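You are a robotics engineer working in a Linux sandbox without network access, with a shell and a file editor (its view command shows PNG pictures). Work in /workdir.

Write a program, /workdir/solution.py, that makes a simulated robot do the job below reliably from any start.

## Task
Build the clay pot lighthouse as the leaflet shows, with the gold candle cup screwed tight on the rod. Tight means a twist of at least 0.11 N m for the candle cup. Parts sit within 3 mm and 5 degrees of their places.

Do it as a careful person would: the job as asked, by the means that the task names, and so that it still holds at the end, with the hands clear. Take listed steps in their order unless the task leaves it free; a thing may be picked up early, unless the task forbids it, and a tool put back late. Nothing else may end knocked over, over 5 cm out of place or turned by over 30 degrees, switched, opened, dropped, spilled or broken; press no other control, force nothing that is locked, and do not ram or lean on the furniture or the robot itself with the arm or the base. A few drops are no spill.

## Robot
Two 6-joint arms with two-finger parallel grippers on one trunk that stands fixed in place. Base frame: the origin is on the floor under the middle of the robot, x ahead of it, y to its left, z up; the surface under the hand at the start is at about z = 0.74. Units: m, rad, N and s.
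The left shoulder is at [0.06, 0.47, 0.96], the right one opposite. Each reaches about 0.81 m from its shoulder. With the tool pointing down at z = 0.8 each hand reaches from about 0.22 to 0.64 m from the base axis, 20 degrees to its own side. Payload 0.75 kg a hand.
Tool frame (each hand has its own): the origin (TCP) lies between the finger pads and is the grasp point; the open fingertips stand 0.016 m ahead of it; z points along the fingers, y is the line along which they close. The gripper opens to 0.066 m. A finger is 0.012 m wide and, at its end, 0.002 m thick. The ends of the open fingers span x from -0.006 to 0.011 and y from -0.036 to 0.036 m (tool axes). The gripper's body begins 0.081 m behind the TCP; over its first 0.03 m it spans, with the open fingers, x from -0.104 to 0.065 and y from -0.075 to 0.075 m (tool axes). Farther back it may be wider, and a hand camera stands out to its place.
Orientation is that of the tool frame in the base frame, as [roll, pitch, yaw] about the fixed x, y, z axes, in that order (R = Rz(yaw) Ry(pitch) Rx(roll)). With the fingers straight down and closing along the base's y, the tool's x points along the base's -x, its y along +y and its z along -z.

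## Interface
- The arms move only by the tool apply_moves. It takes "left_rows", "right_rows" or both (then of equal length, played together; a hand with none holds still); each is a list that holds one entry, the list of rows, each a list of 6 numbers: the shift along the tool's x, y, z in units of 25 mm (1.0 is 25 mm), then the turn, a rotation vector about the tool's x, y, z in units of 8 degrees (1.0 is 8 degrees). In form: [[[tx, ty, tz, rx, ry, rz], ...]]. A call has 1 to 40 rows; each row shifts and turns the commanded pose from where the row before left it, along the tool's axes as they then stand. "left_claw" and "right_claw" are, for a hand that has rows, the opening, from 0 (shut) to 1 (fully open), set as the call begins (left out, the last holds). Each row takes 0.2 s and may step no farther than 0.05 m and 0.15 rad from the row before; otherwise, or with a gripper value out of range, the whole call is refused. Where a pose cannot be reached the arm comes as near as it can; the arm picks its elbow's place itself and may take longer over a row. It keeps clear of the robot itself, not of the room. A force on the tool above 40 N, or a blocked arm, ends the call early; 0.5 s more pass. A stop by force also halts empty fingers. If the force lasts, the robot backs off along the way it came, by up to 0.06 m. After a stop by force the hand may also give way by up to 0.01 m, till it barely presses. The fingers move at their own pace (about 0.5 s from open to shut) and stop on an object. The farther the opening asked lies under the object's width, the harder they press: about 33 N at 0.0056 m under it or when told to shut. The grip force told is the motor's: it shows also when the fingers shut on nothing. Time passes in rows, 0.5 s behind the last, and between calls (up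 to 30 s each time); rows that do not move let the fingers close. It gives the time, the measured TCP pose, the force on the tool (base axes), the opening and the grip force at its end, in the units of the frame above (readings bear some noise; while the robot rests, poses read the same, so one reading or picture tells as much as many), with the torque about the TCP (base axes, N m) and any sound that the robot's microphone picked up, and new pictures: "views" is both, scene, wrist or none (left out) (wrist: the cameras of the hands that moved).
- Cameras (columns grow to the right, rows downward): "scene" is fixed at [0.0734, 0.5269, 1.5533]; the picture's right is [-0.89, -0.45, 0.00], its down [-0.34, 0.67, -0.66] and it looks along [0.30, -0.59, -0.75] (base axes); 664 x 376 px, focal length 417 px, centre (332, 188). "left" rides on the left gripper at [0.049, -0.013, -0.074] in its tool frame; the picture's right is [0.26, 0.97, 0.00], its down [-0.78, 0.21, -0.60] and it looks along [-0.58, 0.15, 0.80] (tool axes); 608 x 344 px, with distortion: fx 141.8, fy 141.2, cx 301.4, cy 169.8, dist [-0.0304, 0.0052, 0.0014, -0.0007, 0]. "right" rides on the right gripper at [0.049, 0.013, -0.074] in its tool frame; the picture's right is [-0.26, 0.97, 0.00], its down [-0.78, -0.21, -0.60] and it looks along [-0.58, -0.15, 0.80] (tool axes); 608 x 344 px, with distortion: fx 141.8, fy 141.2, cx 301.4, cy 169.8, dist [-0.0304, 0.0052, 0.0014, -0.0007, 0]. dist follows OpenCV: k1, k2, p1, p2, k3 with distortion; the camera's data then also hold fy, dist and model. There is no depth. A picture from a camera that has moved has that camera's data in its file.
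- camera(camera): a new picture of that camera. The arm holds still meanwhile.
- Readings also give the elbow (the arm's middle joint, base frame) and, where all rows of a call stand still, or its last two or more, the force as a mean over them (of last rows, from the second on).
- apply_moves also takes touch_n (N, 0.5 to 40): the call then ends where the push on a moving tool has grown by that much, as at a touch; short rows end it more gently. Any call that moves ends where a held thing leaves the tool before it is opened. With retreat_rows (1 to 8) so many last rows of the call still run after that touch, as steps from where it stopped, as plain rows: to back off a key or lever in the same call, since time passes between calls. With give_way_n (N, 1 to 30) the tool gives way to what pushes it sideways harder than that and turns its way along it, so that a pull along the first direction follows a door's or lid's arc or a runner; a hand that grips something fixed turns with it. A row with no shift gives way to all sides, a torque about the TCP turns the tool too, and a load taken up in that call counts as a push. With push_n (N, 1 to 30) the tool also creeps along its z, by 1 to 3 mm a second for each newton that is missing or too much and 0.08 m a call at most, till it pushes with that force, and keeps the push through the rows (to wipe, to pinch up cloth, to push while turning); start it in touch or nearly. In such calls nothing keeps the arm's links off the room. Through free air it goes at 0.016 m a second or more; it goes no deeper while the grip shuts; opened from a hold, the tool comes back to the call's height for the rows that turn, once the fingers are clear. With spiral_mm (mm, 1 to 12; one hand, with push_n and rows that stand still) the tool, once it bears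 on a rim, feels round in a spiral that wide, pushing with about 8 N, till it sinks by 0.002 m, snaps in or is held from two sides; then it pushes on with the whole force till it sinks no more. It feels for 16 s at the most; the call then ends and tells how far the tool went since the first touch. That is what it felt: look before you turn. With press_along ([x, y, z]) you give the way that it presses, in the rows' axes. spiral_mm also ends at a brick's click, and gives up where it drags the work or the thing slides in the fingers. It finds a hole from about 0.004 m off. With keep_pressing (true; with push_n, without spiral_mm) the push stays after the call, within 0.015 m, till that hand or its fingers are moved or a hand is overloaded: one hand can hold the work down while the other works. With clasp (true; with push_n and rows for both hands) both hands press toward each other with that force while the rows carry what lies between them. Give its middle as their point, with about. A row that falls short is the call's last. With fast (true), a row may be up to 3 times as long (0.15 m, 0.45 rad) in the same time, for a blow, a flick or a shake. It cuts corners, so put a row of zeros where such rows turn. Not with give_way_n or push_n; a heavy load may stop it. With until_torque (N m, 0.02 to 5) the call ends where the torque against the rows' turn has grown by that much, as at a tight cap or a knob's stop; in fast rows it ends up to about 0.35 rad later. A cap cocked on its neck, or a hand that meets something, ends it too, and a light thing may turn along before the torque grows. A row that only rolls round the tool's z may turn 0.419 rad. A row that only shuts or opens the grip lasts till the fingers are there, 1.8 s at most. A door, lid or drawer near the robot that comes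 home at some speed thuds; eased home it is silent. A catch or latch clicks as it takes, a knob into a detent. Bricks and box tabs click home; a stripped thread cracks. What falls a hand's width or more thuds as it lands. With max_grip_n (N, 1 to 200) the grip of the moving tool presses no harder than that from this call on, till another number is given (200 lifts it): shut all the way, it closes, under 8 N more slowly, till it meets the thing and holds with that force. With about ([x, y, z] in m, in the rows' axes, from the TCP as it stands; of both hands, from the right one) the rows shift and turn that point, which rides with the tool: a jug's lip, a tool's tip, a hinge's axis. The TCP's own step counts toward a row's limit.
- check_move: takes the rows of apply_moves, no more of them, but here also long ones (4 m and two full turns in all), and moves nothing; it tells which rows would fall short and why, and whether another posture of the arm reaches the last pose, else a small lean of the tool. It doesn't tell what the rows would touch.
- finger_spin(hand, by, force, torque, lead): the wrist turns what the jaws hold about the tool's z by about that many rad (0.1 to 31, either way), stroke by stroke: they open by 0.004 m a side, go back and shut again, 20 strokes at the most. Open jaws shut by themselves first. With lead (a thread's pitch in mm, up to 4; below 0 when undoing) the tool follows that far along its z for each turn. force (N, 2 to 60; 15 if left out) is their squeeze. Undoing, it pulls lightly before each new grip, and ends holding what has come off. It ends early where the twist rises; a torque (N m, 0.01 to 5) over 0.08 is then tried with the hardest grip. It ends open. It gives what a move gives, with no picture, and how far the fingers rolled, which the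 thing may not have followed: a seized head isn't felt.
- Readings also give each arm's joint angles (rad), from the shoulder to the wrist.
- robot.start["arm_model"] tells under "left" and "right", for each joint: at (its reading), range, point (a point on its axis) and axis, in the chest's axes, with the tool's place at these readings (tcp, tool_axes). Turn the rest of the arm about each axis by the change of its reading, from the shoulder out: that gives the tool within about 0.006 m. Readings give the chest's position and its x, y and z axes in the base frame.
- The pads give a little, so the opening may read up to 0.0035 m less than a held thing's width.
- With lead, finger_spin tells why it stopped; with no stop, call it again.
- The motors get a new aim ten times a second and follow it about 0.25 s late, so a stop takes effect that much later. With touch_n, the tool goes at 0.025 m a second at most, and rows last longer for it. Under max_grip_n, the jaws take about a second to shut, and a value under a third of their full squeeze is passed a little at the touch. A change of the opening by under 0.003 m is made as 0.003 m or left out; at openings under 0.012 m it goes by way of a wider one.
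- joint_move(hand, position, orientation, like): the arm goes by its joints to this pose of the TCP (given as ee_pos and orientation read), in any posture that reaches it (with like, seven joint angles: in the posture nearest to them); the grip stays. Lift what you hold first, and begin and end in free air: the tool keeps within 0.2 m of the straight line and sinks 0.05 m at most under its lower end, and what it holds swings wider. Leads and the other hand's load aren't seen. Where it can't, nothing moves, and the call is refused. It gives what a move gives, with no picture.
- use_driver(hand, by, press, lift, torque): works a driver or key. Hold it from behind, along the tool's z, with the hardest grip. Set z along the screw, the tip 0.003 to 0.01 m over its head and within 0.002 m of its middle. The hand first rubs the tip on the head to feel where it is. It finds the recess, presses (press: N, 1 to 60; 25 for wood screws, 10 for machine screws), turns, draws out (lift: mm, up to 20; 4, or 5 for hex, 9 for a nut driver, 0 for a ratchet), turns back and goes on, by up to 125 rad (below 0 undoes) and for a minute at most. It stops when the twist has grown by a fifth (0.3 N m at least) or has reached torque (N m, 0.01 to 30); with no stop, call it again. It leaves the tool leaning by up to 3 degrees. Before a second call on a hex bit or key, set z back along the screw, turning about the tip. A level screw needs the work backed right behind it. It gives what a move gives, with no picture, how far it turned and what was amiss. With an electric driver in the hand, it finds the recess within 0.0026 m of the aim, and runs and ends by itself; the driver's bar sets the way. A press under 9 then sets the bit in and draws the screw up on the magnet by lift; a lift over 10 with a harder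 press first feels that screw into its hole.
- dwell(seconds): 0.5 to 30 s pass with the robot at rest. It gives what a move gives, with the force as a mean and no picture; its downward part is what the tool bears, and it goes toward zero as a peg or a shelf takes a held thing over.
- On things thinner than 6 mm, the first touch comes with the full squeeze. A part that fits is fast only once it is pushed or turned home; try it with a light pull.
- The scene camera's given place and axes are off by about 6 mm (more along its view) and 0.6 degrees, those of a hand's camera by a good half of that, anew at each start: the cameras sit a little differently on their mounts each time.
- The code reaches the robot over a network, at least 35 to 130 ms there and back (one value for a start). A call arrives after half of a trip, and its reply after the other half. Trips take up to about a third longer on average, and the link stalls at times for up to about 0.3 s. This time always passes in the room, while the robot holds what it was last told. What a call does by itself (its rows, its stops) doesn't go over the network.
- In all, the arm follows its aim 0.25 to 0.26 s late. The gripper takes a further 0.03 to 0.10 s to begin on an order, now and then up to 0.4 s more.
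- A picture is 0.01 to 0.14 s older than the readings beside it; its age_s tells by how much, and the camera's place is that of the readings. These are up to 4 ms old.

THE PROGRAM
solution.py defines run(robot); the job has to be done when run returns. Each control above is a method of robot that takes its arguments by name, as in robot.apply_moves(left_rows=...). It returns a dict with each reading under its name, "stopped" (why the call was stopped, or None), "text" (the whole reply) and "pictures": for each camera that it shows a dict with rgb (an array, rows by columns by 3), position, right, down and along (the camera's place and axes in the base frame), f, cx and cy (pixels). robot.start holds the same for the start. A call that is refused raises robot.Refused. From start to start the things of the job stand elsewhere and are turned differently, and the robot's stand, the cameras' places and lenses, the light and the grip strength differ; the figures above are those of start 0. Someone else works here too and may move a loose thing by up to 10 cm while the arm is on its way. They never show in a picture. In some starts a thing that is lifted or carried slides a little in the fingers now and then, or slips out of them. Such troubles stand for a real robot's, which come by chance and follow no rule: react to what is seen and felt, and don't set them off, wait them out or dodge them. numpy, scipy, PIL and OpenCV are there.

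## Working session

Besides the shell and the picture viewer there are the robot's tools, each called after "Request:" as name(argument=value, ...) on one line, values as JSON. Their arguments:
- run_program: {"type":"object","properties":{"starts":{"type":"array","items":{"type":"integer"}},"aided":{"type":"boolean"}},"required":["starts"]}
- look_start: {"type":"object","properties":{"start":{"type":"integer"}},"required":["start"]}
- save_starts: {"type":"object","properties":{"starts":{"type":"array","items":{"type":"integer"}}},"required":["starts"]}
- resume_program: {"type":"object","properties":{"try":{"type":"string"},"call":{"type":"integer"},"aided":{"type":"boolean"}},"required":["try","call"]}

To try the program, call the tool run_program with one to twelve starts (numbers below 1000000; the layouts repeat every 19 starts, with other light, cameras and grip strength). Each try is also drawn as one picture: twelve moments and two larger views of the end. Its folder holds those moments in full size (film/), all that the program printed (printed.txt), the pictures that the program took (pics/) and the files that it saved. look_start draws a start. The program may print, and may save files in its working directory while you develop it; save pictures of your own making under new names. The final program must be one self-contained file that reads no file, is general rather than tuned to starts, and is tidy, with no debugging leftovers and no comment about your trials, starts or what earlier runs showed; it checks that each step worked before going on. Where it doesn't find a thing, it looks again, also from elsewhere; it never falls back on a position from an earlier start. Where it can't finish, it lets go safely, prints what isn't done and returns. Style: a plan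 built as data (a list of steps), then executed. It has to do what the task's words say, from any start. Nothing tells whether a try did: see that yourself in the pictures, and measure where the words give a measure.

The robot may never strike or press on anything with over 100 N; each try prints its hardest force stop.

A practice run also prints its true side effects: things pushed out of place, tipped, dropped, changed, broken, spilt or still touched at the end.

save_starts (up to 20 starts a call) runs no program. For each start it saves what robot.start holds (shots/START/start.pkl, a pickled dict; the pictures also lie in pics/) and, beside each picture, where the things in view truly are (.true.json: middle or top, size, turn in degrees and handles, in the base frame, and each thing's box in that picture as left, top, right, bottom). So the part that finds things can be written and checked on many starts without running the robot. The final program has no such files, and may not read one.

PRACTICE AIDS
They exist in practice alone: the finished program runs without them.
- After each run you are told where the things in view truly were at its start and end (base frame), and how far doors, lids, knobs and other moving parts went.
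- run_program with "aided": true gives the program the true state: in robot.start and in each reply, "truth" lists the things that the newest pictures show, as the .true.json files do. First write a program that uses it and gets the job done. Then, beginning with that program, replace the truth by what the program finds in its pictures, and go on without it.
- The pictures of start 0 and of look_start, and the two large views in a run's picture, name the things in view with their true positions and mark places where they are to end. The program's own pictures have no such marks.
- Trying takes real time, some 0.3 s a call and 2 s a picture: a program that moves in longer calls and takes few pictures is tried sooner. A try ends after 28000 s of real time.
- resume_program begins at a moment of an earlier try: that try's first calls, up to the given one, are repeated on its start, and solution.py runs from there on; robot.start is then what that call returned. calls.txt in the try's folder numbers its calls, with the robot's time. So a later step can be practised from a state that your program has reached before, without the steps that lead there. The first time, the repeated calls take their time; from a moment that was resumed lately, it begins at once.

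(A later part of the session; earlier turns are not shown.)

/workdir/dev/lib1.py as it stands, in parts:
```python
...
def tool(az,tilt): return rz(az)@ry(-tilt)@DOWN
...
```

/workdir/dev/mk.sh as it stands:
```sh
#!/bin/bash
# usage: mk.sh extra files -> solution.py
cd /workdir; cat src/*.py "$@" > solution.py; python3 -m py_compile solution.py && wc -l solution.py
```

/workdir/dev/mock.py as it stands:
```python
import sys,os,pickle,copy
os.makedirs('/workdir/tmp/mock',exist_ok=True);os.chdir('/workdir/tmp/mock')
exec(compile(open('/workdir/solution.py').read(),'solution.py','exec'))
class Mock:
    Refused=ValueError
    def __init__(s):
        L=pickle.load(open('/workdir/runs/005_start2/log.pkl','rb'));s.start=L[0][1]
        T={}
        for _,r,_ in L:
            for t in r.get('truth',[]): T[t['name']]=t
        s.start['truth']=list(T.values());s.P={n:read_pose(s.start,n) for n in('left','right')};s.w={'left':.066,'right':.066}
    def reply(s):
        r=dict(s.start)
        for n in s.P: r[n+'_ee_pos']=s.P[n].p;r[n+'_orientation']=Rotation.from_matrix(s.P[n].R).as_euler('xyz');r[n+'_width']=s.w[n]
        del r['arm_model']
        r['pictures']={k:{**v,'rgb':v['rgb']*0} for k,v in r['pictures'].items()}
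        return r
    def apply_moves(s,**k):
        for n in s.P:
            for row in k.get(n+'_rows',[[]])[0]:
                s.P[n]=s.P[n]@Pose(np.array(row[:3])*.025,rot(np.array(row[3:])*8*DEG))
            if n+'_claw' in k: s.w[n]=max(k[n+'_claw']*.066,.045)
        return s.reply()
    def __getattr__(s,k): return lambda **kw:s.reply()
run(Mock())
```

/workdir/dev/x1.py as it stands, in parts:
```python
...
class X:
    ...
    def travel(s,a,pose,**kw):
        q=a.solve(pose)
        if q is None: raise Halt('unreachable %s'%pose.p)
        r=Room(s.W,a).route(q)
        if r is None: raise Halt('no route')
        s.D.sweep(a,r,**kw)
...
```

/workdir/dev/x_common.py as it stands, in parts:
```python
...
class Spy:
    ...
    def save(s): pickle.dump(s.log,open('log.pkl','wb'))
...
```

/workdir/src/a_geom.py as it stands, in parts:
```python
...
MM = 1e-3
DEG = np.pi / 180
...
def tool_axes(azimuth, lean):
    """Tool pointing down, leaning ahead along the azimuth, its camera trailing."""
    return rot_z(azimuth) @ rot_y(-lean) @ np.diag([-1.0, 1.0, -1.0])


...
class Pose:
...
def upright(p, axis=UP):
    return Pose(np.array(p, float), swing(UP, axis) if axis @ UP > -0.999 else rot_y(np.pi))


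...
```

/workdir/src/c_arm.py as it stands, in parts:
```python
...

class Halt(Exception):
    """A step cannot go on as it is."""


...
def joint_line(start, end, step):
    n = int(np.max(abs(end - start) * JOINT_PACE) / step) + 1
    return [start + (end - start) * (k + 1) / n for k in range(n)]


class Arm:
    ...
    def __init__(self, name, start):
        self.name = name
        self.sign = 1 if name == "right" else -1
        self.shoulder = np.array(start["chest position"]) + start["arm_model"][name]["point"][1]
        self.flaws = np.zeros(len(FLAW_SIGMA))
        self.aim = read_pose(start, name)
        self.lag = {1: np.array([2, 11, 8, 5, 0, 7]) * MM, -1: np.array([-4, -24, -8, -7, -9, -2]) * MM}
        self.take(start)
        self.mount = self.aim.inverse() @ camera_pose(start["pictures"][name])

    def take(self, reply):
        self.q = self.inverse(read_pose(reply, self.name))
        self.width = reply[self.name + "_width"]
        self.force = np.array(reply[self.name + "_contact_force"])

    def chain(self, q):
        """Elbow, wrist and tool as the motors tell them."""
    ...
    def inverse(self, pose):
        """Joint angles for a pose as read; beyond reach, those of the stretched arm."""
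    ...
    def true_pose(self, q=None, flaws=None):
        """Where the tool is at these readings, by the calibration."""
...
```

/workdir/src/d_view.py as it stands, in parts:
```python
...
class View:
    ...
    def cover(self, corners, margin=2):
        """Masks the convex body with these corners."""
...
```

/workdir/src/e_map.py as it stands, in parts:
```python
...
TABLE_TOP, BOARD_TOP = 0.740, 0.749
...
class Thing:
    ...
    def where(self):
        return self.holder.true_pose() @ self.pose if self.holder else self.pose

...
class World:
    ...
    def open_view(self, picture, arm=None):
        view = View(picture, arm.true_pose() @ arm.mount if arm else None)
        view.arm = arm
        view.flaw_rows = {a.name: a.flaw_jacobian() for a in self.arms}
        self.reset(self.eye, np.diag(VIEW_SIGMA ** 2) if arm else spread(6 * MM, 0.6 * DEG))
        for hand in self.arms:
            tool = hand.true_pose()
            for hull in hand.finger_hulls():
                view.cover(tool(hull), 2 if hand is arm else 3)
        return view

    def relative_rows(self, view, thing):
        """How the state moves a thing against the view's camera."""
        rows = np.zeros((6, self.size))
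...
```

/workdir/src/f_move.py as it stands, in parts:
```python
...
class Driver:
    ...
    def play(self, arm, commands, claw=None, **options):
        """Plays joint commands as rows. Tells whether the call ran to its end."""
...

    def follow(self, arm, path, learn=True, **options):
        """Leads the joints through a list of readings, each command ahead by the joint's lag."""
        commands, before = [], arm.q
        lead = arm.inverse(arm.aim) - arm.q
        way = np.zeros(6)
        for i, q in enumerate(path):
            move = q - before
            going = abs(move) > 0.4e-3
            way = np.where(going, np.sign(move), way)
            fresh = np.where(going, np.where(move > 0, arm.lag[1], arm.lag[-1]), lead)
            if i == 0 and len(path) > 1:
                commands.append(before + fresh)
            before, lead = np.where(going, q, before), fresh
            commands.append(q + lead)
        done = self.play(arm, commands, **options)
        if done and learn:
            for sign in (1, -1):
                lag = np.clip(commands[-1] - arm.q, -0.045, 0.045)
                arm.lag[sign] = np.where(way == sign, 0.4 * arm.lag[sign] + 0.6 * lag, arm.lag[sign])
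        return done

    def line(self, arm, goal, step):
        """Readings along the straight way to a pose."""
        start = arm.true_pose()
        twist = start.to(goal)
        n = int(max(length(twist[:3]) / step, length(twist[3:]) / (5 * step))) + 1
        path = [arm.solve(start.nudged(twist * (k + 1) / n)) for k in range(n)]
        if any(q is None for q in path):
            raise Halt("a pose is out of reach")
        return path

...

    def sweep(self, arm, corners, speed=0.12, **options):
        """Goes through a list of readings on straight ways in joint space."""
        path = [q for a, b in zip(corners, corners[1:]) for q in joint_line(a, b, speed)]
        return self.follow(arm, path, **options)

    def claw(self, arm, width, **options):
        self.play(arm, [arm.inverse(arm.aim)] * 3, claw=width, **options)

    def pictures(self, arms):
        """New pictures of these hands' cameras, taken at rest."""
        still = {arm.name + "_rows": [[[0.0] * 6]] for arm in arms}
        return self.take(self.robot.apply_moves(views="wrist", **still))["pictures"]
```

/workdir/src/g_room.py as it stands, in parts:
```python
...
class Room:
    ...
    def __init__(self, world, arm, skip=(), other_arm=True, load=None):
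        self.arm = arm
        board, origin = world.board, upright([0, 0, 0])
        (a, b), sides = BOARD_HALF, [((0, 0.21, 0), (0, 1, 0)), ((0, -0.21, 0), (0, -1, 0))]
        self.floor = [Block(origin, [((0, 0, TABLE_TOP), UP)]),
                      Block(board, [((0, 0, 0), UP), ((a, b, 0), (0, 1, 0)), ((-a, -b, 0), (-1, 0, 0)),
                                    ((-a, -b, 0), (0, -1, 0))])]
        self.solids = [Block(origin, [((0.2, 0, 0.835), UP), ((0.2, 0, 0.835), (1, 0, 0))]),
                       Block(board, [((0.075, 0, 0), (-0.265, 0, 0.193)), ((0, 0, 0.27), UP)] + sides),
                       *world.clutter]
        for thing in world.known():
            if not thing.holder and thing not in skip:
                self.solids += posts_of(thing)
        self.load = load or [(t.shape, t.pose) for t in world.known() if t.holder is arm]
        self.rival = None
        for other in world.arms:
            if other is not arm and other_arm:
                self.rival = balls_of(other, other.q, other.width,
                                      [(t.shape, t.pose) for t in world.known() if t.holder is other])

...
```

View /workdir/tmp/o.png

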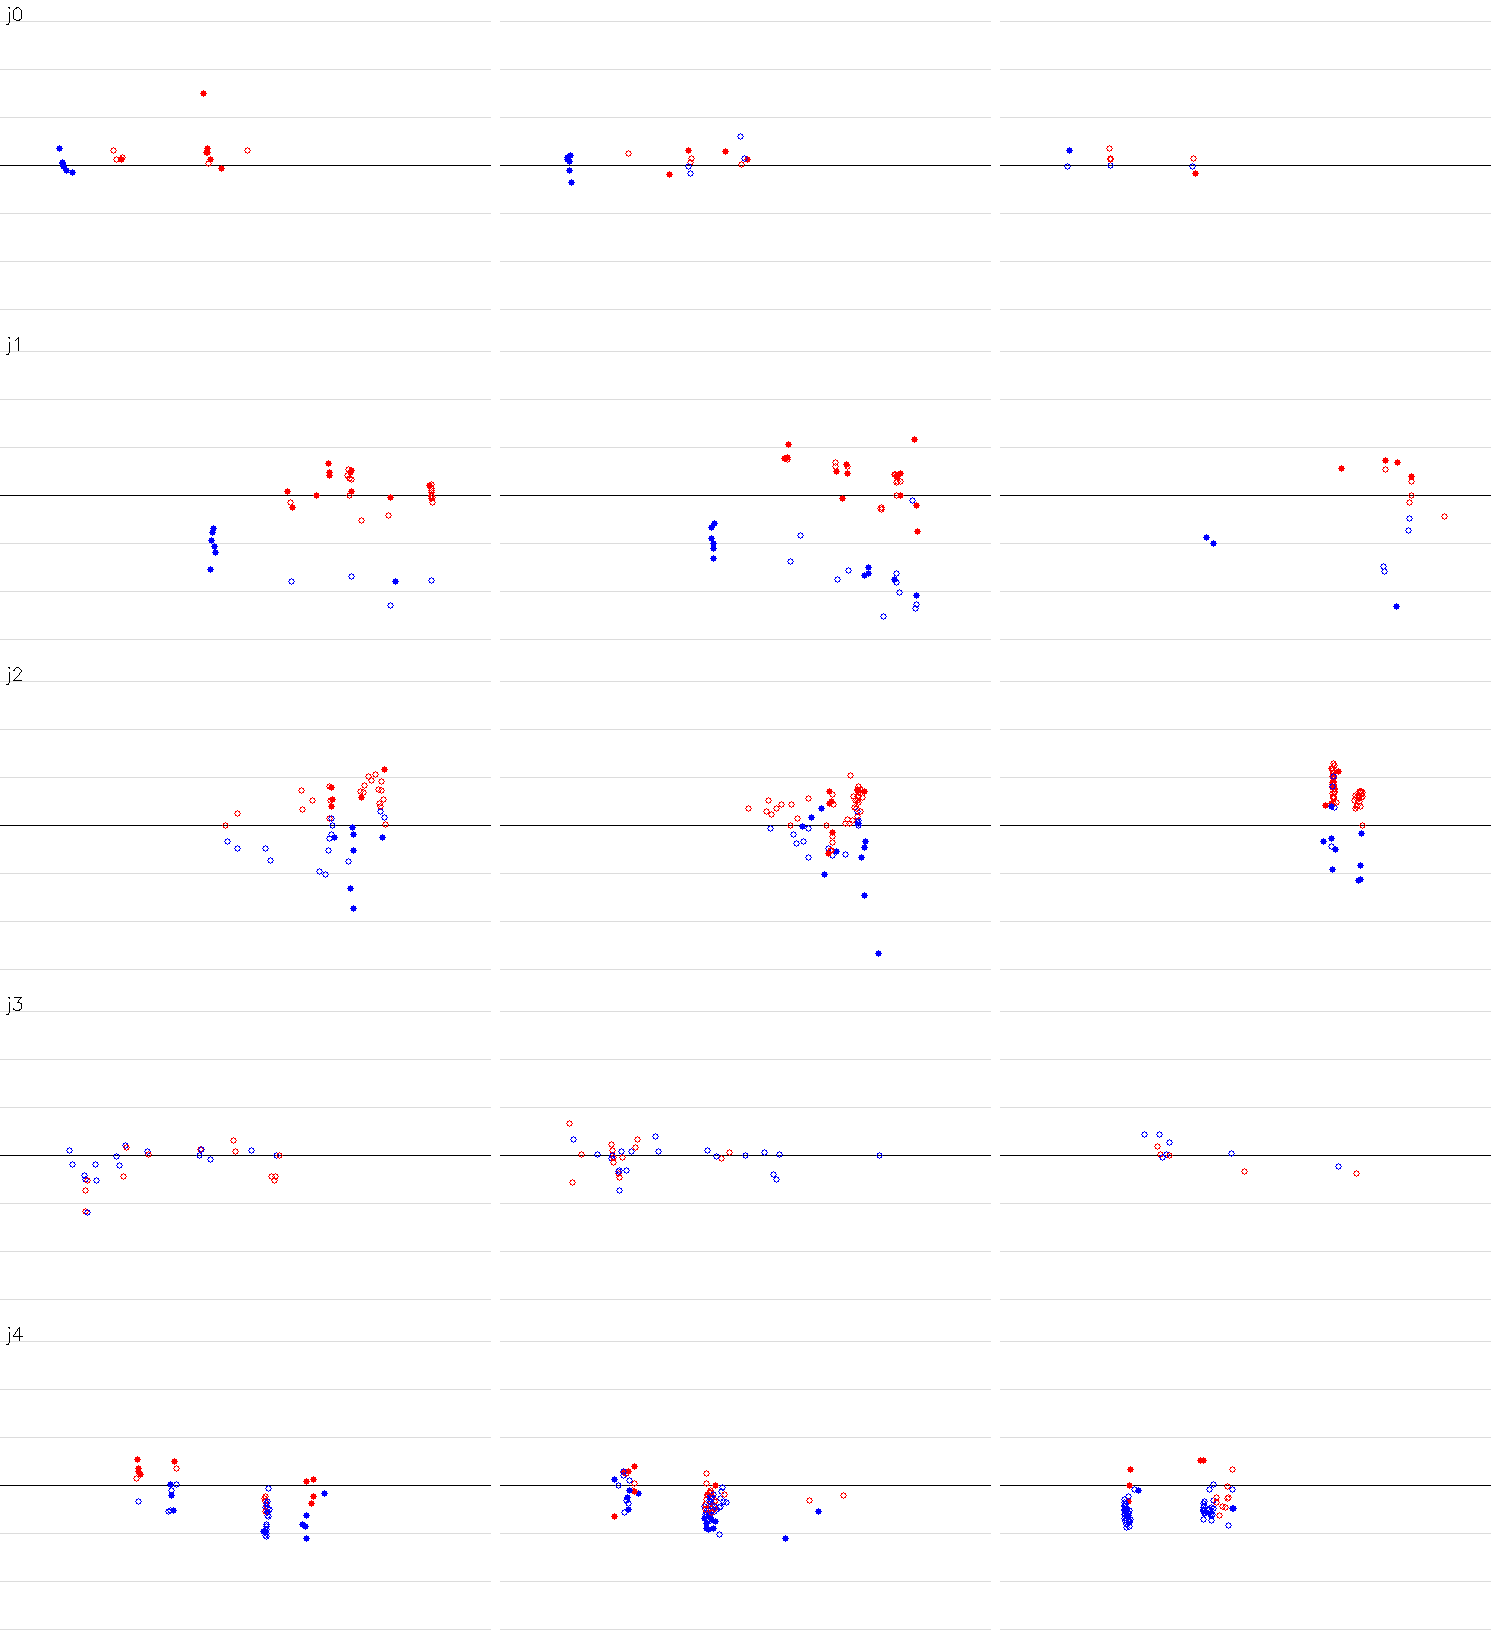

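```bash
cd /workdir && cat > dev/x1f.py <<'E'
def run(robot):
    spy=Spy(robot)
    def show(r,tag,pic=True):
        if pic: spy.camera(camera='right')
        c=spy.T.get('cup',{});b=spy.T.get('base',{})
        print(tag,r['clock'],(r['stopped'] or '')[:40],r['right_joint angles'],r['right_ee_pos'],'F',r['right_contact_force'],'M',r['right_moment'],r['right_width'],r['right_grasp_force'],'| cup',c.get('yaw'),c.get('centre'),c.get('foot_top_z'),c.get('tilt'),'base',b.get('yaw'),b.get('centre'),b.get('tilt'));return r
    mv=lambda rows,**k:spy.apply_moves(right_rows=[rows],**k)
    roll=lambda a,dz=0:(lambda n:[[0,0,round(dz/n,4)/.025,0,0,round(a/n,4)/(8*DEG)]]*n)(int(abs(a)/0.3)+1)
    try:
        show(spy.joint_move(hand='left',position=[0.3,0.35,0.95],orientation=[3.14,0,3.14]),'away')
        P=0.016
        r=show(mv([[0,0,P/.025/4,0,0,0]]*4),'press')
        for k in range(12):
            for part in range(3 if k<1 else 1):
                a=(2.7-r['right_joint angles'][6])/((3-part) if k<1 else 1)
                r=show(mv(roll(a,a/6.283*.001),until_torque=0.15),'stroke %d'%k)
                if r['stopped']: break
            if r['stopped']: break
            show(mv([[0,0,-P/.025/4,0,0,0]]*4),'ease',False)
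            show(mv([[0]*6]*2,right_claw=0.058/.066),'open',False)
            show(mv(roll(-5.4)),'back',False)
            show(mv([[0]*6]*5,right_claw=0,max_grip_n=12),'shut',False)
            r=show(mv([[0,0,P/.025/4,0,0,0]]*4),'press')
        for k in range(8): r=show(mv(roll(0.02)),'more')
    except Exception:
        import traceback;print(traceback.format_exc())
    finally:
        spy.save()
E
dev/mk.sh dev/x_common.py dev/x1f.py
```

```text
975 solution.py
```

Request:
resume_program(try="011_start2", call=287, aided=true)

```text
start 2: the program ran to its end; ended at 603 s after 120 calls; force stops 0; side effects: none; picture: runs/013_start2/film.png
truly, at the start (base frame, m): lighthouse base middle [0.425, -0.042, 0.83], turned -91.0 degrees; large red pot middle [0.504, 0.202, 0.777], turned 145.0 degrees; medium white pot middle [0.358, -0.183, 0.773], turned -37.0 degrees; small blue pot middle [0.308, -0.061, 0.769], turned 45.0 degrees; gallery saucer middle [0.47, -0.197, 0.755], turned 23.0 degrees; battery candle middle [0.532, -0.391, 0.756], turned 174.0 degrees; lantern tube middle [0.391, 0.116, 0.779], turned 28.0 degrees; lighthouse roof middle [0.414, -0.384, 0.761], turned -23.0 degrees; candle cup middle [0.402, 0.251, 0.751], turned -112.0 degrees; lighthouse project board middle [0.505, -0.043, 0.744], turned -91.0 degrees; lighthouse leaflet middle [0.678, -0.046, 0.882], turned -91.0 degrees
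truly, at the end (base frame, m): lighthouse base middle [0.384, -0.04, 0.83], turned -134.0 degrees; large red pot middle [0.385, -0.039, 0.797], turned 80.0 degrees; medium white pot middle [0.385, -0.04, 0.841], turned -80.0 degrees; small blue pot middle [0.385, -0.041, 0.877], turned -36.0 degrees; gallery saucer middle [0.383, -0.039, 0.903], turned -44.0 degrees; battery candle middle [0.532, -0.391, 0.756], turned 174.0 degrees; lantern tube middle [0.39, 0.116, 0.779], turned 28.0 degrees; lighthouse roof middle [0.414, -0.384, 0.761], turned -23.0 degrees; candle cup middle [0.384, -0.04, 0.916], turned 140.0 degrees; lighthouse project board middle [0.504, -0.043, 0.744], turned -91.0 degrees; lighthouse leaflet middle [0.678, -0.046, 0.882], turned -91.0 degrees
.04, 0.916] [0.905, 0.928] 0 base -134.0 [0.384, -0.04, 0.83] 0
back 588.4  [0.855, 0.808, 0.0, 0.689, 0.009, 1.655, -2.69] [0.4234, -0.05, 0.9471] F [-4.2, -4.2, -2.1] M [0.05, 0.02, -0.01] 0.0577 0.1 | cup 140.0 [0.384, -0.04, 0.916] [0.905, 0.928] 0 base -134.0 [0.384, -0.04, 0.83] 0
shut 593.4  [0.853, 0.806, 0.0, 0.702, 0.009, 1.641, -2.698] [0.4237, -0.0498, 0.9438] F [2.2, 2.7, 1.9] M [0.02, 0.05, -0.01] 0.0 0.1 | cup 140.0 [0.384, -0.04, 0.916] [0.905, 0.928] 0 base -134.0 [0.384, -0.04, 0.83] 0
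press 594.8  [0.853, 0.806, 0.0, 0.744, 0.009, 1.595, -2.698] [0.4246, -0.0488, 0.9314] F [5.0, 5.3, 1.8] M [-0.09, 0.17, 0.0] 0.0 0.0 | cup 140.0 [0.384, -0.04, 0.916] [0.905, 0.928] 0 base -134.0 [0.384, -0.04, 0.83] 0
more 595.8  [0.853, 0.806, 0.0, 0.747, 0.009, 1.595, -2.684] [0.424, -0.0497, 0.9305] F [-2.9, -3.8, -0.6] M [0.15, -0.06, 0.06] 0.0 0.2 | cup 140.0 [0.384, -0.04, 0.916] [0.905, 0.928] 0 base -134.0 [0.384, -0.04, 0.83] 0
more 596.7  [0.853, 0.806, 0.0, 0.747, 0.007, 1.592, -2.67] [0.4245, -0.0494, 0.9303] F [4.6, 5.1, 2.8] M [-0.09, 0.08, 0.03] 0.0 0.0 | cup 140.0 [0.384, -0.04, 0.916] [0.905, 0.928] 0 base -134.0 [0.384, -0.04, 0.83] 0
more 597.6  [0.853, 0.806, 0.0, 0.747, 0.007, 1.599, -2.644] [0.4238, -0.0502, 0.9303] F [-5.6, -5.6, -2.0] M [0.17, -0.08, 0.0] 0.0 0.2 | cup 140.0 [0.384, -0.04, 0.916] [0.905, 0.928] 0 base -134.0 [0.384, -0.04, 0.83] 0
more 598.6  [0.853, 0.806, 0.0, 0.747, 0.01, 1.597, -2.625] [0.4235, -0.0496, 0.9302] F [2.2, 3.6, 2.1] M [-0.09, 0.12, 0.05] 0.0 0.0 | cup 140.0 [0.384, -0.04, 0.916] [0.905, 0.928] 0 base -134.0 [0.384, -0.04, 0.83] 0
more 599.5  [0.853, 0.806, 0.0, 0.747, 0.009, 1.595, -2.608] [0.4239, -0.0497, 0.9301] F [2.7, 3.3, 1.4] M [-0.07, 0.11, 0.0] 0.0 0.1 | cup 140.0 [0.384, -0.04, 0.916] [0.905, 0.928] 0 base -134.0 [0.384, -0.04, 0.83] 0
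more 600.5  [0.853, 0.806, 0.0, 0.756, 0.009, 1.588, -2.581] [0.4238, -0.0496, 0.9278] F [4.1, 4.6, 2.0] M [-0.05, 0.11, 0.05] 0.0 0.1 | cup 140.0 [0.384, -0.04, 0.916] [0.905, 0.928] 0 base -134.0 [0.384, -0.04, 0.83] 0
more 601.5  [0.855, 0.806, 0.0, 0.756, 0.007, 1.588, -2.564] [0.4238, -0.0497, 0.9278] F [-0.2, -0.9, -0.2] M [0.04, 0.02, 0.0] 0.0 0.1 | cup 140.0 [0.384, -0.04, 0.916] [0.905, 0.928] 0 base -134.0 [0.384, -0.04, 0.83] 0
more 602.4  [0.855, 0.806, 0.0, 0.756, 0.01, 1.588, -2.546] [0.4234, -0.0493, 0.9278] F [1.1, -0.2, 0.7] M [-0.01, 0.06, 0.04] 0.0 0.0 | cup 140.0 [0.384, -0.04, 0.916] [0.905, 0.928] 0 base -134.0 [0.384, -0.04, 0.83] 0
```

```bash
cd /workdir && head -36 runs/013_start2/printed.txt | cut -c1-330; python3 - <<'E'
import cv2,glob,numpy as np
fs=sorted(glob.glob('/workdir/runs/013_start2/pics/*right.png'));print(fs[:14])
ims=[cv2.imread(f)[::-1,::-1] for f in fs[:12]]
cv2.imwrite('/workdir/tmp/o.png',np.vstack([np.hstack([i[40:300,130:480] for i in ims[k:k+4]]) for k in(0,4,8)]))
E
```

```text
away 369.6  [0.852, 0.836, 0.0, 0.679, 0.012, 1.655, 0.007] [0.4244, -0.0494, 0.9338] F [10.3, 11.9, 1.9] M [-0.07, 0.1, 0.01] 0.0422 10.1 | cup -165.0 [0.424, -0.045, 0.919] [0.906, 0.931] 2 base -91.0 [0.424, -0.044, 0.83] 0
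press 371.1  [0.853, 0.81, 0.0, 0.735, 0.01, 1.604, 0.007] [0.4248, -0.0491, 0.932] F [9.1, 9.5, 9.4] M [-0.11, 0.16, 0.02] 0.0422 10.0 | cup -165.0 [0.424, -0.044, 0.918] [0.907, 0.93] 0 base -91.0 [0.424, -0.044, 0.83] 0
stroke 0 372.5  [0.853, 0.806, 0.0, 0.744, 0.01, 1.593, 0.892] [0.4249, -0.0486, 0.9312] F [7.1, 7.6, 5.5] M [-0.19, 0.03, 0.03] 0.0415 10.1 | cup 145.0 [0.424, -0.044, 0.918] [0.907, 0.93] 0 base -91.0 [0.424, -0.044, 0.83] 0
stroke 0 374.0  [0.853, 0.803, 0.0, 0.752, 0.01, 1.583, 1.799] [0.4248, -0.0483, 0.9303] F [8.9, 10.0, 7.1] M [-0.13, 0.15, -0.03] 0.0415 10.3 | cup 93.0 [0.424, -0.044, 0.918] [0.907, 0.93] 0 base -91.0 [0.424, -0.044, 0.83] 0
stroke 0 375.6  [0.853, 0.803, 0.0, 0.754, 0.007, 1.585, 2.7] [0.4249, -0.0488, 0.9303] F [-1.0, -2.0, 1.0] M [0.18, -0.19, 0.04] 0.0415 9.6 | cup 41.0 [0.424, -0.045, 0.918] [0.907, 0.93] 0 base -91.0 [0.424, -0.045, 0.83] 0
ease 377.1  [0.853, 0.81, 0.0, 0.717, 0.01, 1.637, 2.707] [0.4216, -0.0516, 0.9369] F [-10.3, -11.8, -10.7] M [0.09, -0.1, 0.01] 0.0415 9.5 | cup 41.0 [0.42, -0.048, 0.925] [0.913, 0.936] 0 base -91.0 [0.42, -0.047, 0.836] 0
open 379.8  [0.853, 0.813, 0.0, 0.717, 0.01, 1.641, 2.707] [0.4215, -0.0521, 0.9354] F [-5.4, -6.0, -3.2] M [0.16, -0.06, -0.02] 0.0573 0.0 | cup 41.0 [0.419, -0.048, 0.918] [0.907, 0.93] 0 base -91.0 [0.419, -0.048, 0.83] 0
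back 384.2  [0.853, 0.813, 0.0, 0.696, 0.01, 1.646, -2.679] [0.4236, -0.0501, 0.9413] F [-2.3, -4.0, -2.1] M [0.15, -0.05, 0.01] 0.0573 0.0 | cup 41.0 [0.419, -0.048, 0.918] [0.907, 0.93] 0 base -91.0 [0.419, -0.048, 0.83] 0
shut 386.8  [0.853, 0.813, 0.0, 0.695, 0.01, 1.649, -2.69] [0.4233, -0.0505, 0.9417] F [-5.1, -5.2, -0.9] M [0.13, -0.02, 0.0] 0.0422 9.8 | cup 41.0 [0.419, -0.048, 0.918] [0.907, 0.93] 0 base -91.0 [0.419, -0.048, 0.83] 0
press 388.2  [0.853, 0.798, 0.0, 0.742, 0.005, 1.599, -2.69] [0.4249, -0.0497, 0.9366] F [4.6, 5.0, 9.5] M [-0.17, 0.13, 0.0] 0.0422 10.5 | cup 39.0 [0.419, -0.048, 0.918] [0.906, 0.93] 0 base -91.0 [0.419, -0.048, 0.83] 0
stroke 1 393.1  [0.852, 0.798, 0.0, 0.75, 0.007, 1.581, 2.693] [0.4271, -0.0489, 0.9334] F [4.6, 3.5, 4.0] M [0.13, -0.06, 0.03] 0.0397 9.4 | cup 100.0 [0.424, -0.054, 0.922] [0.908, 0.936] 6 base -127.0 [0.431, -0.049, 0.835] 5
ease 395.2  [0.853, 0.813, 0.0, 0.703, 0.01, 1.644, 2.695] [0.4225, -0.0508, 0.9392] F [-3.7, -3.8, -1.5] M [0.03, 0.03, 0.04] 0.0387 10.3 | cup 99.0 [0.419, -0.057, 0.925] [0.912, 0.939] 4 base -129.0 [0.421, -0.052, 0.838] 4
open 398.1  [0.853, 0.819, 0.0, 0.714, 0.009, 1.641, 2.695] [0.4222, -0.0518, 0.9339] F [8.1, 7.6, 2.7] M [-0.07, 0.17, -0.01] 0.0577 0.1 | cup 99.0 [0.42, -0.05, 0.917] [0.906, 0.929] 0 base -129.0 [0.42, -0.05, 0.83] 0
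back 402.7  [0.853, 0.819, 0.0, 0.691, 0.01, 1.651, -2.698] [0.4232, -0.0498, 0.9405] F [-5.1, -6.0, -3.2] M [0.05, -0.13, -0.02] 0.0577 0.1 | cup 99.0 [0.42, -0.05, 0.917] [0.906, 0.929] 0 base -129.0 [0.42, -0.05, 0.83] 0
shut 405.5  [0.848, 0.815, 0.0, 0.698, 0.005, 1.642, -2.702] [0.4267, -0.0521, 0.9398] F [9.3, 8.8, 4.3] M [-0.16, 0.09, -0.03] 0.0422 10.1 | cup 101.0 [0.42, -0.05, 0.917] [0.906, 0.929] 0 base -129.0 [0.42, -0.05, 0.83] 0
press 407.5  [0.846, 0.805, 0.0, 0.752, 0.005, 1.585, -2.705] [0.4282, -0.0516, 0.9292] F [1.4, -1.3, 1.2] M [0.14, -0.2, 0.03] 0.0406 9.4 | cup 97.0 [0.42, -0.05, 0.917] [0.906, 0.929] 0 base -129.0 [0.42, -0.05, 0.83] 0
stroke 2 412.1  [0.85, 0.805, 0.0, 0.752, 0.009, 1.59, 2.697] [0.426, -0.0514, 0.929] F [6.7, 4.2, 3.1] M [-0.12, 0.18, 0.07] 0.0403 9.9 | cup 148.0 [0.423, -0.054, 0.919] [0.907, 0.932] 3 base -180.0 [0.426, -0.056, 0.832] 3
ease 413.6  [0.852, 0.812, 0.0, 0.71, 0.014, 1.642, 2.7] [0.4229, -0.0519, 0.9383] F [-8.8, -9.4, -10.5] M [0.1, 0.04, 0.0] 0.0403 9.8 | cup 148.0 [0.42, -0.055, 0.928] [0.916, 0.941] 2 base -180.0 [0.423, -0.056, 0.842] 2
open 415.4  [0.848, 0.813, 0.0, 0.717, 0.009, 1.637, 2.7] [0.4244, -0.0537, 0.9349] F [-3.3, -6.2, -4.4] M [0.12, -0.02, 0.04] 0.0586 1.3 | cup 148.0 [0.43, -0.059, 0.922] [0.907, 0.937] 7 base -178.0 [0.44, -0.059, 0.836] 7
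back 420.0  [0.853, 0.813, 0.0, 0.691, 0.007, 1.646, -2.681] [0.4245, -0.0497, 0.9427] F [-2.5, -3.0, -2.6] M [0.09, -0.05, -0.08] 0.0586 0.3 | cup -20.0 [0.392, -0.033, 0.918] [0.906, 0.929] 1 base -123.0 [0.393, -0.033, 0.83] 1
shut 425.1  [0.853, 0.813, 0.0, 0.691, 0.01, 1.644, -2.693] [0.4243, -0.0492, 0.943] F [2.8, 2.8, 0.8] M [0.02, 0.05, 0.01] 0.0003 0.1 | cup -52.0 [0.394, -0.032, 0.917] [0.905, 0.928] 0 base -123.0 [0.394, -0.032, 0.83] 0
press 426.5  [0.852, 0.808, 0.0, 0.747, 0.007, 1.588, -2.693] [0.426, -0.0496, 0.9286] F [10.2, 11.3, 9.8] M [-0.08, 0.16, -0.03] 0.0003 0.0 | cup -52.0 [0.394, -0.032, 0.917] [0.905, 0.928] 0 base -123.0 [0.394, -0.032, 0.83] 0
stroke 3 430.8  [0.852, 0.808, 0.0, 0.759, 0.01, 1.585, 2.691] [0.4248, -0.0503, 0.9258] F [4.5, 4.0, 1.9] M [-0.03, -0.04, -0.01] 0.0003 0.0 | cup 23.0 [0.394, -0.032, 0.917] [0.906, 0.929] 0 base -123.0 [0.394, -0.032, 0.83] 0
ease 432.4  [0.852, 0.808, 0.0, 0.714, 0.01, 1.635, 2.698] [0.4237, -0.0515, 0.9387] F [-6.1, -7.3, -3.4] M [0.12, -0.15, 0.02] 0.0003 0.0 | cup 20.0 [0.394, -0.032, 0.917] [0.906, 0.929] 0 base -123.0 [0.394, -0.032, 0.83] 0
open 434.3  [0.838, 0.801, 0.0, 0.703, -0.002, 1.637, 2.702] [0.4323, -0.0571, 0.9455] F [5.7, 1.2, 5.5] M [-0.05, 0.14, -0.05] 0.0573 0.0 | cup 18.0 [0.382, -0.031, 0.921] [0.907, 0.934] 4 base -123.0 [0.388, -0.031, 0.834] 4
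back 438.8  [0.853, 0.805, 0.0, 0.693, 0.009, 1.648, -2.691] [0.4244, -0.0503, 0.9477] F [-4.9, -6.7, -1.3] M [0.13, -0.05, -0.03] 0.058 0.2 | cup -34.0 [0.392, -0.033, 0.917] [0.905, 0.928] 0 base -124.0 [0.392, -0.033, 0.83] 0
shut 443.8  [0.853, 0.805, 0.0, 0.695, 0.009, 1.649, -2.697] [0.4235, -0.0503, 0.9472] F [-0.3, 0.0, 1.1] M [-0.06, 0.11, -0.01] 0.0 18.2 | cup -36.0 [0.392, -0.033, 0.917] [0.905, 0.928] 0 base -124.0 [0.392, -0.033, 0.83] 0
press 445.2  [0.853, 0.803, 0.0, 0.742, 0.009, 1.597, -2.698] [0.4244, -0.049, 0.9335] F [3.4, 5.4, 2.3] M [-0.07, 0.08, 0.01] 0.0 18.1 | cup -36.0 [0.392, -0.033, 0.917] [0.905, 0.928] 0 base -124.0 [0.392, -0.033, 0.83] 0
stroke 4 449.5  [0.853, 0.803, 0.0, 0.749, 0.01, 1.593, 2.686] [0.4241, -0.0497, 0.9314] F [2.2, 2.7, 2.1] M [-0.01, 0.08, -0.02] 0.0 18.5 | cup -12.0 [0.392, -0.033, 0.917] [0.905, 0.928] 0 base -124.0 [0.392, -0.033, 0.83] 0
ease 451.1  [0.853, 0.805, 0.0, 0.7, 0.01, 1.648, 2.691] [0.4234, -0.0507, 0.945] F [-9.4, -9.4, -4.0] M [0.16, -0.04, 0.03] 0.0 18.5 | cup -12.0 [0.392, -0.033, 0.917] [0.905, 0.928] 0 base -124.0 [0.392, -0.033, 0.83] 0
open 452.7  [0.841, 0.803, 0.0, 0.689, 0.002, 1.646, 2.693] [0.4311, -0.0548, 0.9488] F [11.2, 7.1, 7.0] M [-0.08, 0.17, -0.04] 0.0577 0.0 | cup -12.0 [0.381, -0.03, 0.92] [0.908, 0.933] 4 base -124.0 [0.387, -0.031, 0.833] 4
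back 457.1  [0.853, 0.803, 0.0, 0.693, 0.007, 1.651, -2.693] [0.4236, -0.0505, 0.9482] F [-9.3, -10.4, -2.9] M [0.1, -0.12, -0.02] 0.0583 0.0 | cup -57.0 [0.39, -0.034, 0.917] [0.905, 0.928] 0 base -127.0 [0.39, -0.034, 0.83] 0
shut 462.2  [0.853, 0.805, 0.0, 0.682, 0.009, 1.658, -2.7] [0.4238, -0.0502, 0.95] F [-8.4, -9.8, -2.9] M [0.19, -0.06, -0.02] 0.0 10.2 | cup -57.0 [0.39, -0.034, 0.917] [0.905, 0.928] 0 base -127.0 [0.39, -0.034, 0.83] 0
press 463.6  [0.853, 0.803, 0.0, 0.742, 0.009, 1.6, -2.7] [0.4242, -0.0495, 0.9333] F [3.8, 4.1, 2.5] M [-0.1, 0.11, -0.03] 0.0 11.0 | cup -57.0 [0.39, -0.034, 0.917] [0.905, 0.928] 0 base -127.0 [0.39, -0.034, 0.83] 0
stroke 5 468.1  [0.853, 0.805, 0.0, 0.759, 0.009, 1.592, 2.691] [0.4233, -0.0504, 0.9281] F [-1.7, -1.9, 0.4] M [0.01, 0.05, 0.0] 0.0 10.8 | cup -41.0 [0.39, -0.034, 0.917] [0.905, 0.928] 0 base -127.0 [0.39, -0.034, 0.83] 0
ease 469.6  [0.853, 0.805, 0.0, 0.709, 0.009, 1.639, 2.697] [0.423, -0.0505, 0.9421] F [-4.9, -5.3, -2.1] M [0.17, -0.05, 0.04] 0.0 11.1 | cup -41.0 [0.39, -0.034, 0.917] [0.905, 0.928] 0 base -127.0 [0.39, -0.034, 0.83] 0
['/workdir/runs/013_start2/pics/332_right.png', '/workdir/runs/013_start2/pics/334_right.png', '/workdir/runs/013_start2/pics/336_right.png', '/workdir/runs/013_start2/pics/338_right.png', '/workdir/runs/013_start2/pics/340_right.png', '/workdir/runs/013_start2/pics/342_right.png', '/workdir/runs/013_start2/pics/349_right.png', '/workdir/runs/013_start2/pics/351_right.png', '/workdir/runs/013_start2/pics/358_right.png', '/workdir/runs/013_start2/pics/360_right.png', '/workdir/runs/013_start2/pics/366_right.png', '/workdir/runs/013_start2/pics/369_right.png', '/workdir/runs/013_start2/pics/375_right.png', '/workdir/runs/013_start2/pics/377_right.png']
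```

View /workdir/tmp/o.png

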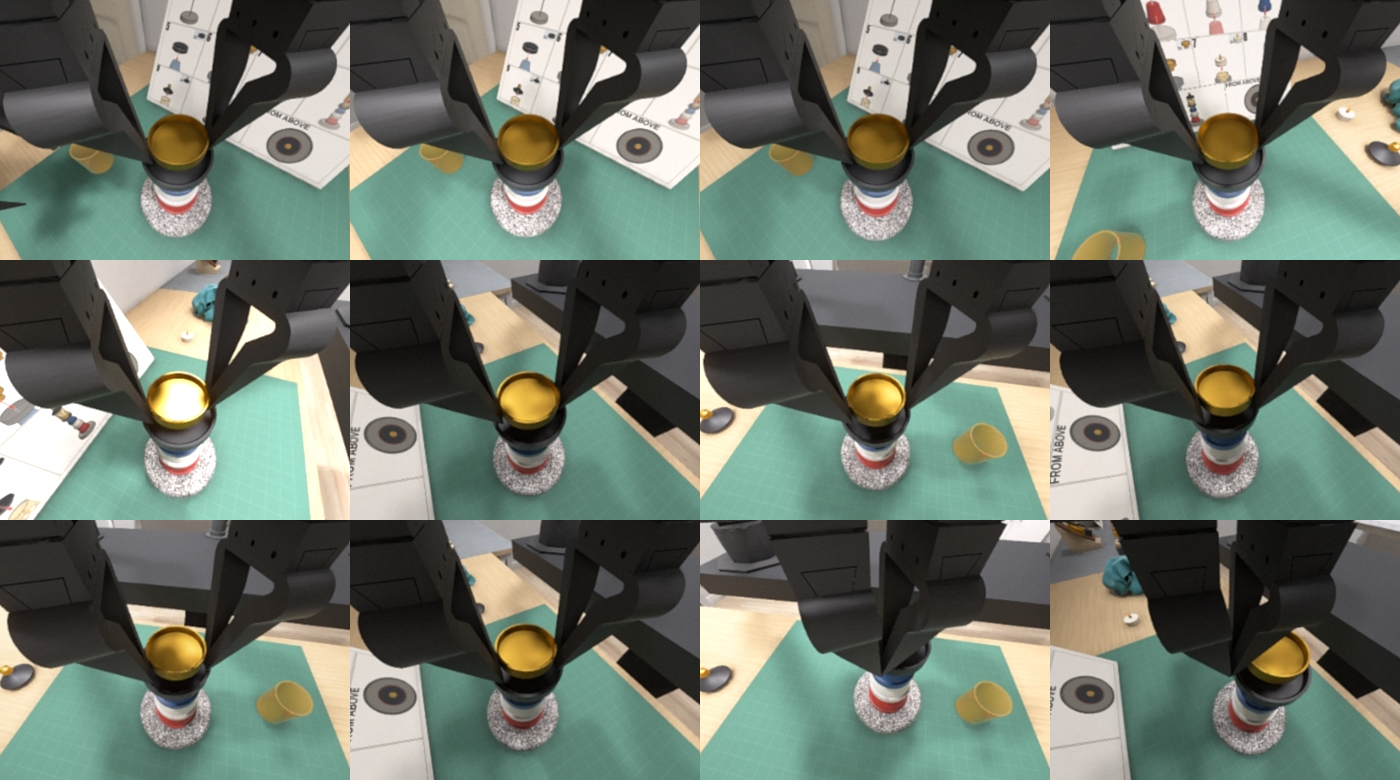

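```bash
cd /workdir && python3 - <<'E'
s=open('src/c_arm.py').read()
s=s.replace('''        self.lag = {1: np.array([2, 11, 8, 5, 0, 7]) * MM, -1: np.array([-4, -24, -8, -7, -9, -2]) * MM}
''','''        self.learnt = {1: np.zeros(6), -1: np.zeros(6)}
''')
s=s.replace('''        self.force = np.array(reply[self.name + "_contact_force"])
''','''        self.grip = reply[self.name + "_grasp_force"]
        self.moment = np.array(reply[self.name + "_moment"])

    def lag(self, q, way):
        """By how much each joint trails its command while it goes that way (0: while it is relaxed)."""
        upper, fore, hand = np.sin([q[1] + 0.2, q[1] + q[2], q[1] + q[2] + q[4]])
        reach = (upper + fore) / 2 + hand / 6
        droop = np.array([0, 0.025 - 0.049 * reach, 0, 0, -0.02 * hand, 0])
        friction = np.array([0.003, 0.013 + 0.009 * reach, 0.011, 0.004, 0.005, 0.004])
        return droop + way * friction + ((1 + way) * self.learnt[1] + (1 - way) * self.learnt[-1]) / 2
''')
s=s.replace('''

class Halt(Exception):''','''HAND_HULLS = [np.array(list(itertools.product(*box))) * MM for box in (
    [(-104, 65), (-75, 75), (-81, -125)], [(-40, 60), (-40, 40), (-125, -240)])]


class Halt(Exception):''')
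s+='''
    def body_hulls(self):
        """Corners of boxes around the hand and the links, in the base frame."""
        elbow, wrist, _ = self.chain(self.q)
        cube = np.array(list(itertools.product((-0.04, 0.04), repeat=3)))
        links = [np.vstack([a + cube, b + cube]) for a, b in ((self.shoulder, elbow), (elbow, wrist))]
        return [self.true_pose()(hull) for hull in HAND_HULLS] + links
'''
open('src/c_arm.py','w').write(s)
s=open('src/e_map.py').read()
s=s.replace('''                view.cover(tool(hull), 2 if hand is arm else 3)
''','''                view.cover(tool(hull), 2 if hand is arm else 3)
            if hand is not arm:
                for hull in hand.body_hulls():
                    view.cover(hull)
''')
open('src/e_map.py','w').write(s)
s=open('src/f_move.py').read()
a=s.index('    def follow(');b=s.index('    def line(')
s=s[:a]+'''    def follow(self, arm, path, learn=True, **options):
        """Leads the joints through a list of readings, each command ahead by the joint's lag."""
        commands, before = [], arm.q
        lead = arm.inverse(arm.aim) - arm.q
        way = np.zeros(6)
        for i, q in enumerate(path):
            going = abs(q - before) > 0.4e-3
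            way = np.where(going, np.sign(q - before), way)
            lead = np.where(going, arm.lag(q, way), lead)
            if i == 0 and len(path) > 1:
                commands.append(before + lead)
            before = np.where(going, q, before)
            commands.append(q + lead)
        done = self.play(arm, commands, **options)
        if done and learn:
            miss = np.clip(commands[-1] - arm.q - arm.lag(arm.q, way), -0.02, 0.02)
            for sign in (1, -1):
                arm.learnt[sign] += 0.5 * miss * (way == sign)
        return done

'''+s[b:]
a=s.index('    def sweep(');b=s.index('    def claw(')
s=s[:a]+'''    def sweep(self, arm, corners, speed=0.12, **options):
        """Goes through a list of readings on straight ways in joint space, easing to a stop."""
        path = [corners[0]] + [q for a, b in zip(corners, corners[1:]) for q in joint_line(a, b, speed)]
        ease = [path[-2] + share * (path[-1] - path[-2]) for share in (0.6, 0.88, 1)]
        return self.follow(arm, path[1:-1] + ease, learn=False, **options)

'''+s[b:]
open('src/f_move.py','w').write(s)
s=open('src/g_room.py').read()
s=s.replace("board, origin = world.board, upright([0, 0, 0])","board, origin = world.board or upright([0.45, 0, BOARD_TOP]), upright([0, 0, 0])")
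open('src/g_room.py','w').write(s)
E
cat > dev/x2.py <<'E'
def run(robot):
    x=X(robot);W=x.W;D=x.D;L,R=x.arms
    try:
        st=lambda a,y:x.travel(a,Pose(np.array([0.31,-y*a.sign,0.98]),tool_axes(0,8*DEG)))
        st(L,0.36);st(R,0.10);D.pictures(x.arms)
        st(R,0.36);st(L,0.10);D.pictures(x.arms)
        st(L,0.36);x.spy.camera(camera='scene')
    except Exception:
        import traceback;print(traceback.format_exc())
    finally:
        x.save()
E
dev/mk.sh dev/x_common.py dev/x1.py dev/x2.py; timeout 200 python3 dev/mock.py | tail -5 | cut -c1-200
```

```text
1052 solution.py
```

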